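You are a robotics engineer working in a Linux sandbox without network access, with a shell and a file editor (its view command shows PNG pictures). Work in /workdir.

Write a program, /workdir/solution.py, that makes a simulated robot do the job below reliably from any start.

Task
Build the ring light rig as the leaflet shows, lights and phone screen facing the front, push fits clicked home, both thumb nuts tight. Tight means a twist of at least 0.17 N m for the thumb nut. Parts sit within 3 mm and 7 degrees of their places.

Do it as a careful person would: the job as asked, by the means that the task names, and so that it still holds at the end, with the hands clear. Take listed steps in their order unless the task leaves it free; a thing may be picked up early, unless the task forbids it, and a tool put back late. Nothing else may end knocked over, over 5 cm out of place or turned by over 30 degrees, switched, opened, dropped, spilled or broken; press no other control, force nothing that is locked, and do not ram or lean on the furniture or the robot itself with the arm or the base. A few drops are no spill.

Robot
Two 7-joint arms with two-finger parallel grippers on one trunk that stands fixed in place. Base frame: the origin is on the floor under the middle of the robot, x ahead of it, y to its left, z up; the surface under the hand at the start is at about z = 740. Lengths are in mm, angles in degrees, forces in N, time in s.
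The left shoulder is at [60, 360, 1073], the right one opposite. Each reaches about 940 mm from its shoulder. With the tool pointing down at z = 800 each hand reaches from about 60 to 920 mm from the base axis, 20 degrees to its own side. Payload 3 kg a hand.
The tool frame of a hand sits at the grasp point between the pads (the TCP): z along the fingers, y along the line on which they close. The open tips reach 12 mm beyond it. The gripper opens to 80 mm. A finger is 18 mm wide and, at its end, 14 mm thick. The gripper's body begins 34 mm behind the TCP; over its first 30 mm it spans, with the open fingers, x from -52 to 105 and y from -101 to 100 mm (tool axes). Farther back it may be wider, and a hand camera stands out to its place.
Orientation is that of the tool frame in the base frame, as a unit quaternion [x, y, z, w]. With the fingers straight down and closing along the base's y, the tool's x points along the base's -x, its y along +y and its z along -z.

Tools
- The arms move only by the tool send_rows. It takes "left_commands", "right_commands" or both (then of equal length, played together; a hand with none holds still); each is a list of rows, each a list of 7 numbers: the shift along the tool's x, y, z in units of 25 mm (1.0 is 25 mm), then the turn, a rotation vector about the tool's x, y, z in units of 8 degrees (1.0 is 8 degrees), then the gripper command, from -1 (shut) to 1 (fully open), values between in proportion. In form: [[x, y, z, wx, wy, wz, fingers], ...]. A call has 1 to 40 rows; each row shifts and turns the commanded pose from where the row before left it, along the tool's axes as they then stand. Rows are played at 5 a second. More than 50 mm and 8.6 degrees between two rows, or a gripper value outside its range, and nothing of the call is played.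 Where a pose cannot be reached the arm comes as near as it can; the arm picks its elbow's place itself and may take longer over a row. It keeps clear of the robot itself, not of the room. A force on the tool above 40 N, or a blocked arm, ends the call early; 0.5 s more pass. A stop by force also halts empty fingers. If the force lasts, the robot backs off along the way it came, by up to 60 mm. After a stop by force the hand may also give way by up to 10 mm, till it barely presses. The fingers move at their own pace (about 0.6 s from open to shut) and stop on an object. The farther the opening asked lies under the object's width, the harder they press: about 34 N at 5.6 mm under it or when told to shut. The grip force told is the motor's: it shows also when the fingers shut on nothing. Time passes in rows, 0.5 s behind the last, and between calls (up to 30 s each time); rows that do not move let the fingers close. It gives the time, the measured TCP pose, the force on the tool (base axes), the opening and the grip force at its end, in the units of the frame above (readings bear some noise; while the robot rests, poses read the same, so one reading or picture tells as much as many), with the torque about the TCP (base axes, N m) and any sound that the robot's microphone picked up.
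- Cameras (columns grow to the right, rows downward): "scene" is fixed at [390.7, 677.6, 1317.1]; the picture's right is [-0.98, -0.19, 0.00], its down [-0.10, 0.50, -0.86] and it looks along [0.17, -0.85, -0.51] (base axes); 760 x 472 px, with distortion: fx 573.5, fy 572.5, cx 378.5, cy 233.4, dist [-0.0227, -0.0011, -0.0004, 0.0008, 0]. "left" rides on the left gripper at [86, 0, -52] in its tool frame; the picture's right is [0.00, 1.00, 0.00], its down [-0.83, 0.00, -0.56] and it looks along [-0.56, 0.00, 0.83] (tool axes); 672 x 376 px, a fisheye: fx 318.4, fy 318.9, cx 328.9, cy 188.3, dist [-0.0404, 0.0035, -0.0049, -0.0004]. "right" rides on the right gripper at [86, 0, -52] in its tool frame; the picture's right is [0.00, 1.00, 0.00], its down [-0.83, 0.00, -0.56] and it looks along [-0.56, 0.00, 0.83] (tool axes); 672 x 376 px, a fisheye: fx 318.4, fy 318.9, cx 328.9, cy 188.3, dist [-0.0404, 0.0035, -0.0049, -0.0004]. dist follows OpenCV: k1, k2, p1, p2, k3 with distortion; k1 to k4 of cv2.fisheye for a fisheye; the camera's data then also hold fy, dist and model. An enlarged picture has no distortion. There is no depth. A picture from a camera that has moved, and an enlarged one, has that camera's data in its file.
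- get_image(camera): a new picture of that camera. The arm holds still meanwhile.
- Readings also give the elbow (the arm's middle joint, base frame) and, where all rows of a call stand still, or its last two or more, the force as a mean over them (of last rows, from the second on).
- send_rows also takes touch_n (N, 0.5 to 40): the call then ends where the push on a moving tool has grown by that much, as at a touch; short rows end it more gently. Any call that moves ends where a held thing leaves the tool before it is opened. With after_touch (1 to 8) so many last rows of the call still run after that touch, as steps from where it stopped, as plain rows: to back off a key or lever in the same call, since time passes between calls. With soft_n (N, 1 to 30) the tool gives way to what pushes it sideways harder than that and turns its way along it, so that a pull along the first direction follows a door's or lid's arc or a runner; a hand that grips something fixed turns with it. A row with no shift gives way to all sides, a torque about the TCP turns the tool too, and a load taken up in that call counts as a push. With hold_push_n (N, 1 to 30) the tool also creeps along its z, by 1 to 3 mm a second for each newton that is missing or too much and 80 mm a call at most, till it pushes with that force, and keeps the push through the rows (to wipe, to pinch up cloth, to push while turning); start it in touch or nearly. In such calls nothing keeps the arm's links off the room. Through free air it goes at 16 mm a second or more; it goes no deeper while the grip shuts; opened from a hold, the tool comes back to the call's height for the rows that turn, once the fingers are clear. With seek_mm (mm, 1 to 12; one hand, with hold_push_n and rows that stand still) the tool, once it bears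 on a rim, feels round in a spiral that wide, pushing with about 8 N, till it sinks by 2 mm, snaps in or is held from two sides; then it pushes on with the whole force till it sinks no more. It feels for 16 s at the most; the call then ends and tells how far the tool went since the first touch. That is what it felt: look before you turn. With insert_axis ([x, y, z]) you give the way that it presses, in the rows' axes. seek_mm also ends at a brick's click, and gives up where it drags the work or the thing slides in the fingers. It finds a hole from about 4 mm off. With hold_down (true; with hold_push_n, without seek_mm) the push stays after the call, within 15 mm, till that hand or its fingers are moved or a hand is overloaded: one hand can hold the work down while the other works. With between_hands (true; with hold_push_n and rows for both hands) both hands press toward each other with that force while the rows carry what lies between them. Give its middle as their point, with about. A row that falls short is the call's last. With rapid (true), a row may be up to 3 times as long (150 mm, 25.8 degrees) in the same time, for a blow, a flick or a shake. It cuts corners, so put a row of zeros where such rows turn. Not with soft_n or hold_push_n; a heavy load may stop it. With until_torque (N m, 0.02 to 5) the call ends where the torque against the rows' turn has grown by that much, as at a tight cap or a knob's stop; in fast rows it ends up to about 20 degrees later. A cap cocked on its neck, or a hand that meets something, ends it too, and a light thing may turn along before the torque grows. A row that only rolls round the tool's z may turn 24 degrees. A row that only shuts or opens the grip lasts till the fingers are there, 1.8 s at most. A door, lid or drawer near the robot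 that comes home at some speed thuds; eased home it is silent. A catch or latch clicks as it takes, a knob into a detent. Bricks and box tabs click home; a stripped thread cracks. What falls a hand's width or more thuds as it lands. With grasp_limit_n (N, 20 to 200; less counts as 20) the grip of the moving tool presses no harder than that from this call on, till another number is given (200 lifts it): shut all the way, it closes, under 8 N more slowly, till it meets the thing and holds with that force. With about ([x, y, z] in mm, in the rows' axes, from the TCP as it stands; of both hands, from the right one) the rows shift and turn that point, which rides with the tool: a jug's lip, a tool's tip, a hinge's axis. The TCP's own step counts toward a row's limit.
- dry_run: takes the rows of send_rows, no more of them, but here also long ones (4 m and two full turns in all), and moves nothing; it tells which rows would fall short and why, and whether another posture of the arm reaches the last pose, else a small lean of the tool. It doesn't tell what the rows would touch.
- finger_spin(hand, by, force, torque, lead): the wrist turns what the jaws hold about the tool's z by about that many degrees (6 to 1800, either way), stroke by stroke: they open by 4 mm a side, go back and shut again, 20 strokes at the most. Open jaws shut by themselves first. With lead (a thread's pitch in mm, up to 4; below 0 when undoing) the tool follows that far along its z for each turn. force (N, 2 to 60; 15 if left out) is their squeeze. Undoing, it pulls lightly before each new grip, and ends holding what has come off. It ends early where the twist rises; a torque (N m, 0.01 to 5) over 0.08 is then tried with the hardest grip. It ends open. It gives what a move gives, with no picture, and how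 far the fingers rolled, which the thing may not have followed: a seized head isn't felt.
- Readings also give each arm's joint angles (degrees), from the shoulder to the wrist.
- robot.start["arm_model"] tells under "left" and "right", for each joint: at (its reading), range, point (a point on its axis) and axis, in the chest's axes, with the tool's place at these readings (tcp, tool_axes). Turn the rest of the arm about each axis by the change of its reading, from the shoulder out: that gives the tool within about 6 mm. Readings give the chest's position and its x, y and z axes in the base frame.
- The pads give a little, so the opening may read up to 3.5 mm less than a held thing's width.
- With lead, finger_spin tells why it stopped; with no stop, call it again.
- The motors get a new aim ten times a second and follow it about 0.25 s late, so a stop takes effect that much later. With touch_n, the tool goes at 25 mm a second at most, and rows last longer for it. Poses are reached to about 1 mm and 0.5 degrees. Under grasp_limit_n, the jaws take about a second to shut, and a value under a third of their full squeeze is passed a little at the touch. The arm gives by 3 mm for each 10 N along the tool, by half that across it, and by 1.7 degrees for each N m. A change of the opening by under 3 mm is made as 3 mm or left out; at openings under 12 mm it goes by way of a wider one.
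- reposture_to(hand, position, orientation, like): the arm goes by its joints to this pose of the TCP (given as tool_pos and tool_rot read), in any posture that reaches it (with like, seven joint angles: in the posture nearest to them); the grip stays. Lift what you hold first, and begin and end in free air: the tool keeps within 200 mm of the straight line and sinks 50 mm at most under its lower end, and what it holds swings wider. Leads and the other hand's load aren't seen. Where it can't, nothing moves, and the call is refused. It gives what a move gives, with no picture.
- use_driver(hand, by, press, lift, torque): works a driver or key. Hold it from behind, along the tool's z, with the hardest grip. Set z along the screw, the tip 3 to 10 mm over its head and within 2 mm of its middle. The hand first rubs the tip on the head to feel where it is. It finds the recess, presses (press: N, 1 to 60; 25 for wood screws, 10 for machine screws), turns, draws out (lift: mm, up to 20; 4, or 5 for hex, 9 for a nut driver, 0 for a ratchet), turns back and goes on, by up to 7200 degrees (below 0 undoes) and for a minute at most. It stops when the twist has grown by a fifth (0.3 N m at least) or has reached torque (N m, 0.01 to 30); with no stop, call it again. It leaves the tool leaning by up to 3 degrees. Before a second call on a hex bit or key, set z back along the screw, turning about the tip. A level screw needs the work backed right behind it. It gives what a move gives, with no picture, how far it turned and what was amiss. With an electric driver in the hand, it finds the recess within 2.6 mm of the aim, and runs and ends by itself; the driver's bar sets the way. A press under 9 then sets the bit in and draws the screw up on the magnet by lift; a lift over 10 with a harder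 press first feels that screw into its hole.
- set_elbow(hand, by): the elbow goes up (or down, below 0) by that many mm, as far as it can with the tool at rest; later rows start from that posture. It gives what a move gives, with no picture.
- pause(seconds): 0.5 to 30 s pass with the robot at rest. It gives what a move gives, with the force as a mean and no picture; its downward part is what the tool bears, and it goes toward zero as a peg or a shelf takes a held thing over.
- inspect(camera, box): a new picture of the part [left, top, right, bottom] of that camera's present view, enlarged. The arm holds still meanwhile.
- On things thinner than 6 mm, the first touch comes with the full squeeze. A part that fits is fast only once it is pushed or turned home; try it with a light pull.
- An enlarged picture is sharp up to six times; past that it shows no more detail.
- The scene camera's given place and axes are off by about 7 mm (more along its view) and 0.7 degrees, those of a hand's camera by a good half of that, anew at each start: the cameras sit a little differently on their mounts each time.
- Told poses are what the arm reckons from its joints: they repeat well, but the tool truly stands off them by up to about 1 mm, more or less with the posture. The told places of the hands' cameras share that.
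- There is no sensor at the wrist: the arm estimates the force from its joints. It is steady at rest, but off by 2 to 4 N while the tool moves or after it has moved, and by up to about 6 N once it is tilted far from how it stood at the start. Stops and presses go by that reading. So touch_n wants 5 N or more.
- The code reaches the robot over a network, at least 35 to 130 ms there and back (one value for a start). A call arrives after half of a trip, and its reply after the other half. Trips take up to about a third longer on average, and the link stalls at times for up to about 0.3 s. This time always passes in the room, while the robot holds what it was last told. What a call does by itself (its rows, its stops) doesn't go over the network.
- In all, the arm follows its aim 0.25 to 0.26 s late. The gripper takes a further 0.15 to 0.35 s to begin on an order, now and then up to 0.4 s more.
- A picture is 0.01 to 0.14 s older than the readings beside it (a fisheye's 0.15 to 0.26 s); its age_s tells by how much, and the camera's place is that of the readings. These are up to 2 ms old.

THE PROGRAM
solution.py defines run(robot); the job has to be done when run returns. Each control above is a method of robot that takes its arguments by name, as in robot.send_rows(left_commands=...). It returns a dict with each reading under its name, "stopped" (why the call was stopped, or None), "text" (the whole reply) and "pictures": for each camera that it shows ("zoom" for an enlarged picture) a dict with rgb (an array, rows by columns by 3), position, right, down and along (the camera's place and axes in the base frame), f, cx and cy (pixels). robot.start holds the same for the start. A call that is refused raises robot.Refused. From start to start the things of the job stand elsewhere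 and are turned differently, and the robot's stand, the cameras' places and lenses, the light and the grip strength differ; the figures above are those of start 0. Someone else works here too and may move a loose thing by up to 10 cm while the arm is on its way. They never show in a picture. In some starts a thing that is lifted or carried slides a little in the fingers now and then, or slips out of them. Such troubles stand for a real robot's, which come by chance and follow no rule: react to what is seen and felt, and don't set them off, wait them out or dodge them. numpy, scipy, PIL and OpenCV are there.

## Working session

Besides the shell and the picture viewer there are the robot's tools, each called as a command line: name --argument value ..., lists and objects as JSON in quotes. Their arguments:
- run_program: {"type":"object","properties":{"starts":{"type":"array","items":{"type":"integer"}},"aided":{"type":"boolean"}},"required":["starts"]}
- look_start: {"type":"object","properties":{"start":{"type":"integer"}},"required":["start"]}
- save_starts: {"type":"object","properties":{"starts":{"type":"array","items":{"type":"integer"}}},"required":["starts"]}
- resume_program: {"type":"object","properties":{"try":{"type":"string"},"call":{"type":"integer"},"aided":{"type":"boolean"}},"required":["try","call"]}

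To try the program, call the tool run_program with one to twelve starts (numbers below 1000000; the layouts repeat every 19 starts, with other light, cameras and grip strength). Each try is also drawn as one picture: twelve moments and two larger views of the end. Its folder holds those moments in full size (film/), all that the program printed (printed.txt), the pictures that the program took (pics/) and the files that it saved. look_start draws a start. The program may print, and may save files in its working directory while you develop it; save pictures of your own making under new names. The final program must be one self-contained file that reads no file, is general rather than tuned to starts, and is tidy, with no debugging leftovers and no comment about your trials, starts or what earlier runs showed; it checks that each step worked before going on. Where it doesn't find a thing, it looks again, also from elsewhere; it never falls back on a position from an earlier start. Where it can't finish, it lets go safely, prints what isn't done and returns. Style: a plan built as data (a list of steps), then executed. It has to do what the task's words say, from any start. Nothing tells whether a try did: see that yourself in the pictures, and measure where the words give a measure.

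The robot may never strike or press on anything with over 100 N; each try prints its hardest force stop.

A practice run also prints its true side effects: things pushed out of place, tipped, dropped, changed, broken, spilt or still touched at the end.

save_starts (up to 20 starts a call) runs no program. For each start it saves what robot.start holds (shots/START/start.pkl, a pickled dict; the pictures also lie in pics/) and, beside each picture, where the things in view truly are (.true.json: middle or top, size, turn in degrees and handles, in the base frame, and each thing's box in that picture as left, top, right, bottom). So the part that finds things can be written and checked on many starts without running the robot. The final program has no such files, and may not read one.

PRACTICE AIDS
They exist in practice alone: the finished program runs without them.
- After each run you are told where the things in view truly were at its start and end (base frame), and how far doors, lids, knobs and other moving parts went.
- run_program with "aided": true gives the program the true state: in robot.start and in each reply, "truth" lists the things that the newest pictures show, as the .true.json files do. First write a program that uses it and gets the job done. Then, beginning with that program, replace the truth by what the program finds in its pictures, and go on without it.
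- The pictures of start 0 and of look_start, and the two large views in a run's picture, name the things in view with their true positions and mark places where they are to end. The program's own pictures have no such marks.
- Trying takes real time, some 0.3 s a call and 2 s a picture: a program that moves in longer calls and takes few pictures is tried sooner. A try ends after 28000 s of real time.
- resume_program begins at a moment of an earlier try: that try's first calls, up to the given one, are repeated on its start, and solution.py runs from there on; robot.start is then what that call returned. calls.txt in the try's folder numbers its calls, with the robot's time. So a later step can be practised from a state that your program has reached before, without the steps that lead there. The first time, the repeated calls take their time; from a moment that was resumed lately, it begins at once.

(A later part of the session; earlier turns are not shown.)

```bash
cd /workdir; grep -n "^def \|^class \|^    def " src/*.py | cut -c1-150
```

```text
src/00_header.py:24:class Trouble(Exception):
src/00_header.py:28:class Refusal(Trouble):
src/10_geometry.py:8:def unit(v):
src/10_geometry.py:13:def pose(position=(0, 0, 0), rotation=np.eye(3)):
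src/10_geometry.py:19:def shift(x=0.0, y=0.0, z=0.0):
src/10_geometry.py:23:def turn(axis, degrees=1.0):
src/10_geometry.py:30:def apply(T, points):
src/10_geometry.py:36:def axes(z, y):
src/10_geometry.py:43:def from_twist(v):
src/10_geometry.py:48:def rotation_vectors(R):
src/10_geometry.py:54:def to_twist(T):
src/10_geometry.py:58:def apart(A, B):
src/10_geometry.py:64:def angle_between(a, b):
src/10_geometry.py:68:def align(a, b):
src/10_geometry.py:76:class Solid:
src/10_geometry.py:79:    def __init__(self, rings, colour, crease=35):
src/10_geometry.py:102:def outline(half_x, half_y, radius=0.0, steps=1):
src/10_geometry.py:111:def circle(radius, n=32):
src/10_geometry.py:116:def level(points, z, x=0.0, y=0.0):
src/10_geometry.py:120:def box(xs, ys, zs, colour, bevel=0.0):
src/10_geometry.py:129:def peg(half, zs, colour, x=0.0, y=0.0):
src/10_geometry.py:134:def lathe(profile, colour, x=0.0, y=0.0, n=32, crease=35):
src/10_geometry.py:138:def upright(points, y):
src/10_geometry.py:143:class Shape:
src/10_geometry.py:146:    def __init__(self, solids, marks=(), step=2.0):
src/10_geometry.py:173:    def _exposed(self, at, normal_a, normal_b, owner):
src/10_geometry.py:184:    def _cover(self, step):
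src/10_geometry.py:203:    def depths(self, points):
src/10_geometry.py:206:    def distance(self, points):
src/10_geometry.py:210:    def hides(self, points, eye):
src/20_parts.py:10:class Kind:
src/20_parts.py:14:    def __init__(self, shape, turns=1, pinches=(), hull=None, rests=None, yaws=range(0, 360, 15),
src/20_parts.py:23:    def twin(self, T, near):
src/20_parts.py:29:    def rests(self):
src/20_parts.py:45:    def grasps(self):
src/20_parts.py:59:    def outer_points(self):
src/20_parts.py:65:def pick_out(table, rows):
src/20_parts.py:70:def square_mark(half, z, facing):
src/20_parts.py:74:def round_mark(radius, z, facing, x=0.0):
src/20_parts.py:78:def base():
src/20_parts.py:86:def column():
src/20_parts.py:92:def bar():
src/20_parts.py:102:def holder():
src/20_parts.py:110:def fill_light():
src/20_parts.py:118:def thumb_nut():
src/20_parts.py:124:def microphone():
src/20_parts.py:132:def foam():
src/20_parts.py:138:def ring_light():
src/20_parts.py:139:    def band(n, layers):
src/20_parts.py:159:def cradle():
src/20_parts.py:167:def phone():
src/20_parts.py:176:def phone_rest():
src/20_parts.py:181:def leaflet():
src/30_views.py:5:def in_sight(points, eye, balls, shapes):
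src/30_views.py:21:class View:
src/30_views.py:24:    def __init__(self, picture, side, correction, balls, wood=None):
src/30_views.py:35:    def moved(self, twist):
src/30_views.py:41:    def eye(self):
src/30_views.py:45:    def hues(self):
src/30_views.py:48:    def bend(self, angle):
src/30_views.py:51:    def pixels(self, local):
src/30_views.py:60:    def project(self, points):
src/30_views.py:63:    def rays(self, pixels):
src/30_views.py:70:    def on_level(self, pixels, z):
src/30_views.py:75:    def lookup(self, layer, pixels):
src/30_views.py:79:    def covers(self, pixels, margin=3):
src/30_views.py:85:    def visible_edges(self, shape, T, others=()):
src/30_views.py:98:class Trace:
src/30_views.py:101:    def __init__(self, view, shape, T, index, reach):
src/30_views.py:126:    def slopes(self, frame):
src/30_views.py:131:    def match(self, moved, width):
src/30_views.py:142:def fit(guesses, views, others=(), reach=8.0, shake=(0.7, 0.1), mount=(0.01, 0.01)):
src/35_finding.py:39:def silhouette(view, shapes, colours=EVIDENCE):
src/35_finding.py:51:def table_colour(view):
src/35_finding.py:60:def hue_map(view):
src/35_finding.py:72:def find_table(views):
src/35_finding.py:82:    def first_edge(profile, length):
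src/35_finding.py:92:def inside(area, points, margin=0.0):
src/35_finding.py:96:def lying(kind, T, spread=10.0):
src/35_finding.py:102:def levelled(T, before, about=(0, 0, 0)):
src/35_finding.py:109:class Search:
src/35_finding.py:113:    def __init__(self, kind, views, known, table, dull=("grey",), backdrop=()):
src/35_finding.py:125:    def votes(self, poses, samples):
src/35_finding.py:145:    def facing(self, T):
src/35_finding.py:152:    def spun(self, T):
src/35_finding.py:163:    def overflow(self, T):
src/35_finding.py:172:    def patches(self, colour, height):
src/35_finding.py:182:    def leading(self, poses, count):
src/35_finding.py:194:    def climb(self, poses, frames, moves):
src/35_finding.py:210:    def settle(self, start, spread, shake=(0.7, 0.1)):
src/35_finding.py:215:    def best(self, poses, spread, shake=(0.7, 0.1), least=0.22):
src/35_finding.py:226:    def tipped(self, poses):
src/35_finding.py:234:    def candidates(self, area, floor=TABLE):
src/40_kinematics.py:5:class Kinematics:
src/40_kinematics.py:11:    def __init__(self, start, side):
src/40_kinematics.py:32:    def links(self, q):
src/40_kinematics.py:43:    def forward(self, q):
src/40_kinematics.py:46:    def solve(self, goals, q, rounds=30, relax=0.25):
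src/40_kinematics.py:75:    def postures(self, goals):
src/40_kinematics.py:91:    def strain(self, q):
src/40_kinematics.py:97:    def balls(self, q):
src/40_kinematics.py:103:def chain(*rods):
src/40_kinematics.py:122:def hand_balls(tools, openings):
src/40_kinematics.py:130:def joined(*balls):
src/40_kinematics.py:134:def clearance(centres, radii, obstacles, enough):
src/40_kinematics.py:153:def ball_gap(centres, radii, other):
src/50_cell.py:5:class Thing:
src/50_cell.py:9:    def __init__(self, name, kind):
src/50_cell.py:15:class Arm:
src/50_cell.py:19:    def __init__(self, cell, side):
src/50_cell.py:25:    def read(self, name):
src/50_cell.py:29:    def other(self):
src/50_cell.py:33:    def tool(self):
src/50_cell.py:37:    def joints(self):
src/50_cell.py:41:    def width(self):
src/50_cell.py:44:    def balls(self, q=None, tools=None):
src/50_cell.py:51:    def rows(self, goals, step, swing):
src/50_cell.py:63:    def move(self, *goals, step=25.0, swing=6.0, **options):
src/50_cell.py:71:    def glide(self, *goals, step=25.0):
src/50_cell.py:76:    def reposture(self, goal, q, halvings=3):
src/50_cell.py:92:    def grip(self, opening):
src/50_cell.py:96:    def take(self, thing, grasp, width):
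src/50_cell.py:109:    def release(self, opening):
src/50_cell.py:113:    def look(self, points=None):
src/50_cell.py:125:    def view(self, picture):
src/50_cell.py:129:class Cell:
src/50_cell.py:132:    def __init__(self, robot, things):
src/50_cell.py:141:    def ask(self, control, **arguments):
src/50_cell.py:154:    def call(self, control, **arguments):
src/50_cell.py:167:    def false_alarm(self):
src/50_cell.py:171:    def rest(self):
src/50_cell.py:175:    def placed(self, skip=()):
src/50_cell.py:178:    def rig(self, skip=()):
src/50_cell.py:181:    def missing(self):
src/50_cell.py:184:    def holder(self, thing):
src/50_cell.py:187:    def shapes(self, skip=()):
src/50_cell.py:190:    def obstacles(self, skip=()):
src/50_cell.py:193:    def room(self, centres, radii, skip=(), enough=15):
src/50_cell.py:199:def above_table(centres, radii):
src/50_cell.py:203:def before_robot(centres, radii):
src/60_planning.py:9:def freedom(arm, q, enough=MARGIN + 5):
src/60_planning.py:23:def leg_length(arm, a, b):
src/60_planning.py:28:def leg_is_clear(arm, a, b, free_a, free_b):
src/60_planning.py:37:def way_points(arm, start, goal, count):
src/60_planning.py:51:def find_way(arm, goal, effort):
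src/60_planning.py:79:def may_stray(arm, a, b):
src/60_planning.py:87:def stages(arm, a, b):
src/60_planning.py:98:def reach_for(arm, goal, q, tries=2):
src/60_planning.py:113:def make_way_to(arm, goal, q):
src/60_planning.py:122:def travel(arm, goal, q):
src/60_planning.py:127:def park(arm, tries=4):
src/60_planning.py:148:def sweep_poses(tools, sweep):
src/60_planning.py:154:def holds(arm, thing, places, grasps, sweep, lenient=False):
src/60_planning.py:183:def best_per_grasp(found):
src/60_planning.py:188:def picks(arm, thing):
src/60_planning.py:200:def puts(arm, task, grasps=None):
src/60_planning.py:206:def present_grasp(arm):
src/60_planning.py:210:def exchange(giver, thing, grasp, width, wanted):
src/60_planning.py:250:def route(cell, task):
src/60_planning.py:277:def alike(T, others, within):
src/60_planning.py:282:def free_spots(cell, thing, turned, wish):
src/60_planning.py:296:def vantages(eye, focus, elevations, distances, ahead=()):
src/60_planning.py:318:def take_up(eye, found, cost):
src/60_planning.py:329:def blindness(eye, found, focus, subjects):
src/60_planning.py:342:def watch(eye, focus, subjects, ahead=()):
src/65_looking.py:25:def look_from(cell, lookouts):
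src/65_looking.py:38:def calibrate(cell, views, reach, spread=10.0):
src/65_looking.py:50:def close_looks(eye, thing):
src/65_looking.py:62:def step_of(thing):
src/65_looking.py:66:def seats(cell, thing):
src/65_looking.py:74:def on_top(search, floor, height, area):
src/65_looking.py:82:def find(cell, thing, views, area=None, shake=(1, 0.15), ghosts=()):
src/65_looking.py:100:def look_closer(eye, thing):
src/65_looking.py:111:def recover(cell, thing, views):
src/65_looking.py:123:def near(thing, reach):
src/65_looking.py:128:def explore(cell, step):
src/65_looking.py:153:def still_there(cell, thing, views):
src/65_looking.py:161:def look_around(cell):
src/65_looking.py:183:def around(thing, margin=10.0):
src/65_looking.py:189:def locate(arm, thing):
src/65_looking.py:211:def in_fingers(arm, spread, T=None):
src/65_looking.py:220:def unsquashed(T):
src/65_looking.py:224:def both_look(cell, points):
src/65_looking.py:228:def cube(centre, half):
src/65_looking.py:232:def move_rig(cell, move):
src/65_looking.py:237:def find_rig(cell, views):
src/65_looking.py:246:def fit_on_rig(cell, views, part, guesses, host, reach):
src/65_looking.py:270:def slides(arm, views):
src/65_looking.py:280:def measure(arm, host, focus, reach):
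src/70_skills.py:9:def close_in(arm, thing, grasp, width):
src/70_skills.py:22:def fingertips_at(spot, leans):
src/70_skills.py:28:def shoves(cell, thing, stroke):
src/70_skills.py:45:def shove(cell, thing):
src/70_skills.py:71:def pick(cell, task):
src/70_skills.py:99:def hand_over(giver, task):
src/70_skills.py:119:def bring(cell, task):
src/70_skills.py:135:def let_go(arm, sweep):
src/70_skills.py:140:def lay_down(arm, place):
src/70_skills.py:150:def put_aside(arm, task=None):
src/70_skills.py:186:def task_of(cell, step):
src/70_skills.py:191:def foreseen_cost(cell, step):
src/70_skills.py:215:def movable(cell, part):
src/70_skills.py:221:def building_cost(cell, limit):
src/70_skills.py:232:def rearrange(cell, thing, yaws, wish, cost_at):
src/70_skills.py:250:def empty_hands(cell, but=None):
src/70_skills.py:257:def stand(cell, step):
src/70_skills.py:259:    def cost_at(limit):
src/70_skills.py:272:def make_room(cell, step):
src/70_skills.py:282:def offset(part, seat):
src/70_skills.py:288:def steer(arm, goal):
src/70_skills.py:297:def line_up(arm, step):
src/70_skills.py:314:def push(arm, down, force):
src/70_skills.py:319:def seek(arm, down):
src/70_skills.py:324:def lower(arm, step, seat, forces, short):
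src/70_skills.py:346:def insert(cell, step, forces, short):
src/70_skills.py:375:def height_on_host(cell, step):
src/70_skills.py:400:def best_holds(cell, part, tools, width, sweep):
src/70_skills.py:410:def spinning_holds(cell, nut):
src/70_skills.py:414:def pressing_holds(cell, part):
src/70_skills.py:424:def clamping_holds(cell, part):
src/70_skills.py:432:def hover_over(part, options, sweep):
src/70_skills.py:443:def press(cell, step, forces=HARD):
src/70_skills.py:458:def clamp(cell, step):
src/70_skills.py:475:def secure(cell):
src/70_skills.py:482:def set_on(cell, step, forces=LIGHT, short=0):
src/70_skills.py:497:def push_on(cell, step, forces=FIRM, short=-np.inf, means=(press,)):
src/70_skills.py:511:def slip_on(cell, step):
src/70_skills.py:516:def clamp_on(cell, step):
src/70_skills.py:521:def ease_on(cell, step):
src/70_skills.py:526:def spin(cell, step, turns):
src/70_skills.py:550:def start_on(cell, step):
src/70_skills.py:556:def screw_on(cell, step):
src/70_skills.py:565:def tighten(cell, step):
src/70_skills.py:570:def clear_hands(cell):
src/70_skills.py:579:def withdraw(cell, step):
src/80_plan.py:34:def attempt(cell, step, tries):
src/80_plan.py:52:def carry_out(cell, plan):
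src/80_plan.py:70:def run(robot):
```

```bash
cd /workdir; cat src/60_planning.py
```

```text
# ---------------------------------------------------------------------------------------------
# Planning ways through the air
# ---------------------------------------------------------------------------------------------

MARGIN = 22.0
STRAY = 0.1  # the share of a move's length that is allowed for the robot's straying from the even path


def freedom(arm, q, enough=MARGIN + 5):
    """For each posture how far the arm and its load are from everything else, but no more than enough."""
    cell, tools = arm.cell, arm.model.forward(q)
    hand, least = hand_balls(tools, arm.width), np.inf
    if arm.load:
        points = apply(tools @ inverse(arm.grasp), arm.load.kind.outer_points)
        hand = joined(hand, (points, np.zeros(points.shape[1])))
        least = points[..., 0].mean(1) - cell.table[0, 0]
    balls = joined(arm.model.balls(q), hand)
    gaps = [cell.room(*balls, [arm.load], enough), above_table(*balls), before_robot(*hand),
            ball_gap(*balls, arm.other.balls()) - 10]
    return np.minimum(least, np.min(gaps, 0))


def leg_length(arm, a, b):
    """How far the fastest parts of the arm go while it turns its joints evenly from a to b."""
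    return np.linalg.norm(np.diff(arm.balls(np.linspace(a, b, 9))[0], axis=0), axis=2).max(1).sum()


def leg_is_clear(arm, a, b, free_a, free_b):
    """Whether the arm may turn its joints evenly from a to b; near a tight end less room will do."""
    length = leg_length(arm, a, b)
    share = np.linspace(0, 1, 3 + int(length / 18))[1:-1]
    needed = np.minimum(MARGIN - 4, np.minimum(free_a + 0.1 * share * length, free_b + 0.1 * (1 - share) * length) - 4)
    q = a + np.outer(share, b - a)
    return all(np.all(freedom(arm, q[k::4]) >= needed[k::4]) for k in range(min(4, len(q))))


def way_points(arm, start, goal, count):
    """Postures above and behind two others, and so many more at random between them."""
    rng = arm.cell.rng
    near = np.array(list(itertools.product((0, 1), (0, 25, 50, 80, 120, 160, 220, 300), (0, 0.25, -1))))
    share, lift, inward = np.vstack([near, rng.uniform((0, 20, 0), (1, 320, 0.4), (count, 3))]).T
    seeds = start + np.outer(share, goal - start)
    tools = arm.model.forward(seeds)
    tools[inward < 0] = tools[inward < 0] @ shift(z=-70)
    tools[:, :2, 3] += np.maximum(inward, 0)[:, None] * ((400, arm.model.shoulder[1]) - tools[:, :2, 3])
    tools[-count:, :2, 3] += rng.normal(0, count, (count, 2)) * rng.random((count, 1))
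    tools[:, 2, 3] = np.minimum(tools[:, 2, 3] + lift, 1280)
    return arm.model.solve(tools, seeds, 14, relax=0.0)[0]


def find_way(arm, goal, effort):
    """The postures by which the arm gets to the goal soonest, keeping a load low; or None."""
    q = np.vstack([arm.joints, goal, way_points(arm, arm.joints, goal, 60 * effort)])
    free = freedom(arm, q)
    if free[1] < 2:
        return None
    keep = (free >= MARGIN) | (np.arange(len(q)) < 2)
    q, free = q[keep], free[keep]
    height = arm.model.forward(q)[:, 2, 3] - TABLE
    cost = (1 + cdist(q, q) / 60) * (1 + np.maximum.outer(height, height) / (150 if arm.load else 1500))
    clear = set()
    for _ in range(150 * effort ** 2):
        total, before = dijkstra(cost, indices=0, return_predecessors=True)
        if np.isinf(total[1]):
            return None
        way = [1]
        while way[0]:
            way.insert(0, before[way[0]])
        for a, b in zip(way, way[1:]):
            if (a, b) not in clear and not leg_is_clear(arm, q[a], q[b], free[a], free[b]):
                cost[a, b] = cost[b, a] = np.inf
                break
            clear.add((a, b))
        else:
            return q[way]
    return None


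def may_stray(arm, a, b):
    """Whether there is room for the robot to stray on one move from a to b; on a short one it hardly does."""
    length = leg_length(arm, a, b)
    share = np.linspace(0, 1, 3 + int(length / 30))[1:-1]
    needed = STRAY * length * np.sin(np.pi * share)
    return length < 120 or np.all(freedom(arm, a + np.outer(share, b - a), needed.max()) >= needed)


def stages(arm, a, b):
    """The postures up to b that keep each of the robot's own moves close to a straight line, and short wherever
    room is scarce."""
    path = arm.model.forward(np.linspace(a, b, 9))[:, :3, 3]
    bulge = np.linalg.norm(path - np.linspace(path[0], path[-1], 9), axis=1).max()
    straight = bulge < 100 and path[:, 2].min() > path[[0, -1], 2].min() - 25 and np.abs(b - a).max() < 150
    if straight and may_stray(arm, a, b):
        return [b]
    return stages(arm, a, (a + b) / 2) + stages(arm, (a + b) / 2, b)


def reach_for(arm, goal, q, tries=2):
    """Takes the tool to the goal, in a posture like q, if a way there is clear of everything; tells whether."""
    q = arm.model.solve(goal[None], q, 12, relax=0.0)[0][0]
    if max(apart(arm.tool, goal)) < 1.5 and np.abs(q - arm.joints).max() < 25:
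        return True
    for effort in range(1, tries + 1):
        way = find_way(arm, q, effort)
        if way is not None:
            for via in [stage for a, b in zip(way, way[1:]) for stage in stages(arm, a, b)][:-1]:
                arm.reposture(arm.model.forward(via)[0], via)
            arm.reposture(goal, q)
            return True
    return False


def make_way_to(arm, goal, q):
    """Like reach_for, but the other hand makes room if it has to; this one first, if it boxes that in."""
    if reach_for(arm, goal, q, tries=1):
        return True
    if not arm.other.load and not park(arm.other, tries=2) and park(arm):
        park(arm.other)
    return reach_for(arm, goal, q, tries=4)


def travel(arm, goal, q):
    if not make_way_to(arm, goal, q):
        raise Trouble(f"the {arm.side} arm finds no clear way")


def park(arm, tries=4):
    """Takes a hand up and out to its own side; tells whether it got there."""
    goal = pose((380, 1.3 * arm.model.shoulder[1], 1120), axes(-Z, Y))
    return reach_for(arm, goal, arm.model.postures([goal])[0][0], tries)


# ---------------------------------------------------------------------------------------------
# Choosing grasps
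# ---------------------------------------------------------------------------------------------

Holds = namedtuple("Holds", "number grasp width place q cost")
Sweep = namedtuple("Sweep", "spare rise back rolls", defaults=[(0,)])
Task = namedtuple("Task", "thing goal sweep")
Route = namedtuple("Route", "cost arm hold")
Vantages = namedtuple("Vantages", "tool camera q cost")
Exchange = namedtuple("Exchange", "cost at grasp width giver_q taker_q")
PICKING, LAYING = Sweep(spare=16, rise=40, back=70), Sweep(spare=12, rise=35, back=60)
PRESSING = Sweep(spare=0, rise=40, back=0)
HANDOVER, AWKWARD, LAYING_ANEW = 6.0, 7.5, 30.0


def sweep_poses(tools, sweep):
    """Where a sweep takes the tool: rolled, drawn back, and risen."""
    return ([tools @ turn(Z, roll) for roll in sweep.rolls] + [tools @ shift(z=-sweep.back * k / 3) for k in (1, 2, 3)]
            + [shift(z=sweep.rise * k / 2) @ tools for k in (1, 2)])


def holds(arm, thing, places, grasps, sweep, lenient=False):
    """The ways in which the arm can hold a thing at one of these places. The fingers must be able to open by
    sweep.spare there, and the hand to rise, to draw back and to roll as far as the sweep says."""
    cell, (place, number) = arm.cell, np.indices((len(places), len(grasps.poses))).reshape(2, -1)
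    gap, most_strain = (0.0, 14) if lenient else (2.0, 8)
    tools = places[place] @ grasps.poses[number]
    tilt, slant = np.degrees(np.arccos(np.clip(-tools[:, 2, 2], -1, 1))), np.abs(tools[:, 2, 1])
    cost = grasps.costs[number] + (tilt / 55) ** 2 + 8 * slant * (1 - slant)
    found = Holds(number, grasps.poses[number], grasps.widths[number], places[place], tools, cost)
    reach = np.linalg.norm(tools[:, :3, 3] - 207 * tools[:, :3, 2] - arm.model.shoulder, axis=1)
    found = pick_out(found, (tilt < 110) & (reach < 800))
    least = np.full(len(found.cost), 12.0)
    for k in range(len(sweep.rolls) + 5):
        swept = sweep_poses(found.place @ found.grasp, sweep)[k]
        centres, radii = hand_balls(swept, np.minimum(found.width + sweep.spare, 80))
        radii = radii + 4 * (radii > 11)
        keep = (above_table(centres, radii) > 0.85 * gap) & (before_robot(centres, radii) > 0)
        least[keep] = np.minimum(least[keep], cell.room(centres[keep], radii, [thing], 12))
        found, least = pick_out(found, keep & (least > gap)), least[keep & (least > gap)]
    q, strain = arm.model.postures(found.place @ found.grasp)
    found = pick_out(found._replace(q=q, cost=found.cost + strain + 2 * (1 - least / 12) ** 2), strain < most_strain)
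    for k in {0, len(sweep.rolls) - 1, -3, -1}:
        q, reached = arm.model.solve(sweep_poses(found.place @ found.grasp, sweep)[k], found.q, 10, relax=0.0)
        balls = arm.model.balls(q)
        free = np.minimum(cell.room(*balls, [thing]), above_table(*balls))
        found = pick_out(found, reached & (free > 8 + 2 * gap) & (arm.model.strain(q) < most_strain + 1))
    return pick_out(found, np.argsort(found.cost))


def best_per_grasp(found):
    """The cheapest hold of each grasp, in the order of their costs."""
    return pick_out(found, np.sort(np.unique(found.number, return_index=True)[1]))


def picks(arm, thing):
    """The holds by which the arm can lift a thing from where it lies; those that have failed cost more."""
    grasps, twins = thing.kind.grasps, thing.pose @ thing.kind.symmetry
    flat = np.abs((twins[:, None] @ grasps.poses)[..., 2, 1]) < 0.2
    found = holds(arm, thing, twins[flat.any(1)], pick_out(grasps, flat.any(0)), PICKING)
    tools, cost = found.place @ found.grasp, found.cost.copy()
    cost[np.abs(tools[:, 2, 1]) > 0.2] = np.inf
    cost += [3 * sum(alike(tool, [bad], 15) for bad in thing.bad_grasps) for tool in tools]
    found = found._replace(number=np.flatnonzero(flat.any(0))[found.number], cost=cost)
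    return best_per_grasp(pick_out(found, np.argsort(cost)[:np.isfinite(cost).sum()]))


def puts(arm, task, grasps=None):
    """The holds by which the arm can put a task's thing at its goal: of these grasps, or of the one that it has."""
    places = task.goal @ task.thing.kind.symmetry
    return holds(arm, task.thing, places, grasps or present_grasp(arm), task.sweep, lenient=grasps is None)


def present_grasp(arm):
    return Grasps(arm.grasp[None], np.array([arm.held_width]), np.zeros(1))


def exchange(giver, thing, grasp, width, wanted):
    """How a giver with this grasp can hand a thing over so that the taker has one of the wanted holds; or None."""
    taker, cell, rng = giver.other, giver.cell, np.random.default_rng(0)
    seconds = (thing.kind.symmetry[:, None] @ wanted.grasp).reshape(-1, 4, 4)
    widths, cost = np.tile(wanted.width, len(thing.kind.symmetry)), np.tile(wanted.cost, len(thing.kind.symmetry))
    given = joined(*[(centres[0], radii) for back in (0, 20, 40, 60)
                     for centres, radii in [hand_balls(grasp @ shift(z=-back), min(width + 10, 80))]])
    for back in (0, 20, 45):
        gap = ball_gap(*hand_balls(seconds @ shift(z=-back), np.minimum(widths + 14, 80)), given)
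        seconds, widths, cost = seconds[gap > 3], widths[gap > 3], (cost + np.clip(1 - gap / 15, 0, 1))[gap > 3]
    if not len(cost):
        return None
    cost = cost + seconds[:, :3, 2] @ grasp[:3, 2]
    pair = rng.choice(np.argsort(cost)[:40], 6000)
    at = np.tile(np.eye(4), (len(pair), 1, 1))
    at[:, :3, :3] = Rotation.random(len(pair), rng).as_matrix()
    at[:, :3, 3] = rng.uniform((cell.table[0, 0] + 70, -220, 860), (cell.table[0, 0] + 260, 220, 1100), (len(pair), 3))
    at = at @ shift(*-grasp[:3, 3])
    tools, toward = {giver: at @ grasp, taker: at @ seconds[pair]}, -np.sign(giver.model.shoulder[1])
    keep = np.all([(T[:, 2, 2] < 0.1) & (T[:, 0, 2] > -0.5) for T in tools.values()], 0)
    keep = np.flatnonzero(keep & (toward * (tools[giver][:, 1, 2] - tools[taker][:, 1, 2]) > 0.5))[:400]
    at, pair, total, q = at[keep], pair[keep], cost[pair[keep]] + at[keep, 2, 3] / 150 - 6, {}
    points = apply(at, thing.kind.outer_points)
    free = np.minimum(cell.room(points, np.zeros(points.shape[1]), [thing], 40), above_table(points, 0))
    for arm in tools:
        tools[arm] = tools[arm][keep]
        q[arm], strain = arm.model.postures(tools[arm])
        back, reached = arm.model.solve(tools[arm] @ shift(z=-70), q[arm], 10, relax=0.0)
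        for balls in arm.balls(q[arm]), arm.balls(back):
            free = np.min([free, cell.room(*balls, [thing], 40), above_table(*balls)], 0)
        total = np.where(reached, total + strain, np.inf)
    for k in np.argsort(np.where(free > 30, total, np.inf))[:30]:
        arms = [arm.model.balls(q[arm][k]) for arm in (giver, taker)]
        wholes = [(centres[0], radii) for arm in (taker, giver) for centres, radii in [arm.balls(q[arm][k][None])]]
        between = min(ball_gap(*links, whole)[0] for links, whole in zip(arms, wholes))
        if free[k] > 30 and total[k] < 30 and between > 40:
            return Exchange(total[k], at[k], seconds[pair[k]], widths[pair[k]], q[giver][k], q[taker][k])
    return None


def route(cell, task):
    """The cheapest way to get a task's thing to its goal: directly, by a handover or by laying it down anew."""
    best, options = Route(np.inf, None, None), {arm: picks(arm, task.thing) for arm in cell.arms}
    for arm, found in options.items():
        if len(found.cost) and found.cost[0] + LAYING_ANEW < best.cost:
            best = Route(found.cost[0] + LAYING_ANEW, arm, pick_out(found, 0))
    for arm, found in options.items():
        for first in range(0, len(found.cost), 24):
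            some = pick_out(found, slice(first, first + 24))
            if some.cost[0] > best.cost - 0.3:
                break
            ends = puts(arm, task, Grasps(some.grasp, some.width, some.cost))
            if len(ends.cost) and ends.cost[0] < best.cost:
                best = Route(ends.cost[0], arm, pick_out(some, ends.number[0]))
    for arm, found in options.items():
        if best.cost > HANDOVER + 3 and len(found.cost) and task.thing.kind.light:
            wanted, tried = best_per_grasp(puts(arm.other, task, task.thing.kind.grasps)), []
            for hold in (pick_out(found, k) for k in range(len(found.cost) * bool(len(wanted.cost)))):
                promising = hold.cost + wanted.cost[0] + HANDOVER < best.cost
                if promising and len(tried) < 10 and not alike(hold.grasp, tried, 25):
                    tried.append(hold.grasp)
                    meeting = exchange(arm, task.thing, hold.grasp, hold.width, wanted)
                    if meeting and hold.cost + meeting.cost + HANDOVER < best.cost:
                        best = Route(hold.cost + meeting.cost + HANDOVER, arm, hold)
    return best


def alike(T, others, within):
    """Whether one of the other poses is within so many mm and degrees of this one."""
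    return any(max(apart(T, other)) < within for other in others)


def free_spots(cell, thing, turned, wish):
    """Poses on the table, turned in one of these ways, at which the thing is clear of all else; those near the
    wished position and with room about them come first."""
    spots = np.mgrid[tuple(slice(low, high, 15) for low, high in cell.table.T)].reshape(2, -1).T
    spots = np.array([shift(x, y, TABLE) for x, y in spots[np.argsort(np.linalg.norm(spots - wish, axis=1))[:2000]]])
    poses = (spots[:, None] @ turned).reshape(-1, 4, 4)
    points = thing.kind.outer_points[::2]
    poses = poses[inside(cell.table, apply(poses, points), 15).all(1)]
    room = np.concatenate([cell.room(apply(part, points), np.zeros(len(points)), [thing], 40)
                           for part in np.array_split(poses, 1 + len(poses) // 1000)])
    cost = np.linalg.norm(poses[:, :2, 3] - wish, axis=1) / 100 + 3 * (1 - room / 40) ** 2
    return poses[room > 12][np.argsort(cost[room > 12])]


def vantages(eye, focus, elevations, distances, ahead=()):
    """The poses from which a free hand's camera faces the focus, its present one among them if it does. They keep
    clear of the other arm, also when that goes on to the tool poses ahead."""
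    cell, worker = eye.cell, eye.other
    centres, radii = worker.balls(worker.model.solve(np.array([worker.tool, *ahead]), worker.joints, 10, relax=0.0)[0])
    busy = centres.reshape(-1, 3), np.tile(radii, len(centres))
    tools = [eye.tool] * bool(angle_between(apply(inverse(eye.tool @ CAMERA), focus), Z) < 18)
    for azimuth, elevation, far in itertools.product(range(0, 360, 20), elevations, distances):
        outward = (turn(Z, azimuth) @ turn(Y, -elevation))[:3, 0]
        camera = pose(focus + far * outward, axes(-outward, Z))
        tools += [camera @ turn(Z, roll) @ inverse(CAMERA) for roll in (0, 50, -50, 100, -100, 180)]
    tools = np.array(tools)
    hand = hand_balls(tools, eye.width)
    gaps = [cell.room(*hand, enough=40), above_table(*hand), before_robot(*hand), ball_gap(*hand, busy) - 20]
    tools = tools[np.min(gaps, 0) > 30]
    q, strain = eye.model.postures(tools)
    links = eye.model.balls(q)
    free = np.min([cell.room(*links, enough=40), above_table(*links), ball_gap(*links, busy) - 20], 0)
    found = Vantages(tools, (tools @ CAMERA)[:, :3, 3], q, strain + np.linalg.norm(q - eye.joints, axis=1) / 150)
    return pick_out(found, (free > 30) & np.isfinite(strain))


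def take_up(eye, found, cost):
    """Takes a camera to the cheapest of some vantages that it can get to."""
    cost = found.cost + cost
    for _ in range(min(6, len(cost))):
        best = np.argmin(cost)
        if reach_for(eye, found.tool[best], found.q[best]):
            return
        cost = cost + 5 * (np.linalg.norm(found.q - found.q[best], axis=1) < 70)
    raise Trouble(f"the {eye.side} camera finds no place to look from")


def blindness(eye, found, focus, subjects):
    """For each of some vantages a cost that grows the less it shows of these things near the focus."""
    cameras, which = np.unique(found.camera.round(), axis=0, return_inverse=True)
    busy, shapes, cost = eye.other.balls(), eye.cell.shapes(), 0
    for thing in subjects:
        points = apply(thing.pose, thing.kind.hull.skin + thing.kind.hull.skin_normal)
        points = points[np.argsort(np.linalg.norm(points - focus, axis=1))[:300]]
        points = points[::max(1, len(points) // 40)]
        seen = np.array([in_sight(points, camera, busy, shapes).mean() for camera in cameras])
        cost -= 1.5 * np.log(0.01 + seen[which])
    return cost


def watch(eye, focus, subjects, ahead=()):
    """Takes a free hand's camera to where it sees these things near the focus, from another side than the other
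    hand's camera does."""
    found = vantages(eye, focus, (12, 28, 48), (220, 320, 450), ahead)
    first = unit((eye.other.tool @ CAMERA)[:3, 3] - focus)
    cost = np.linalg.norm(found.camera - focus, axis=1) / 200 + 1 / (1.01 - (unit(found.camera - focus) @ first) ** 2)
    take_up(eye, found, cost + blindness(eye, found, focus, subjects))
```

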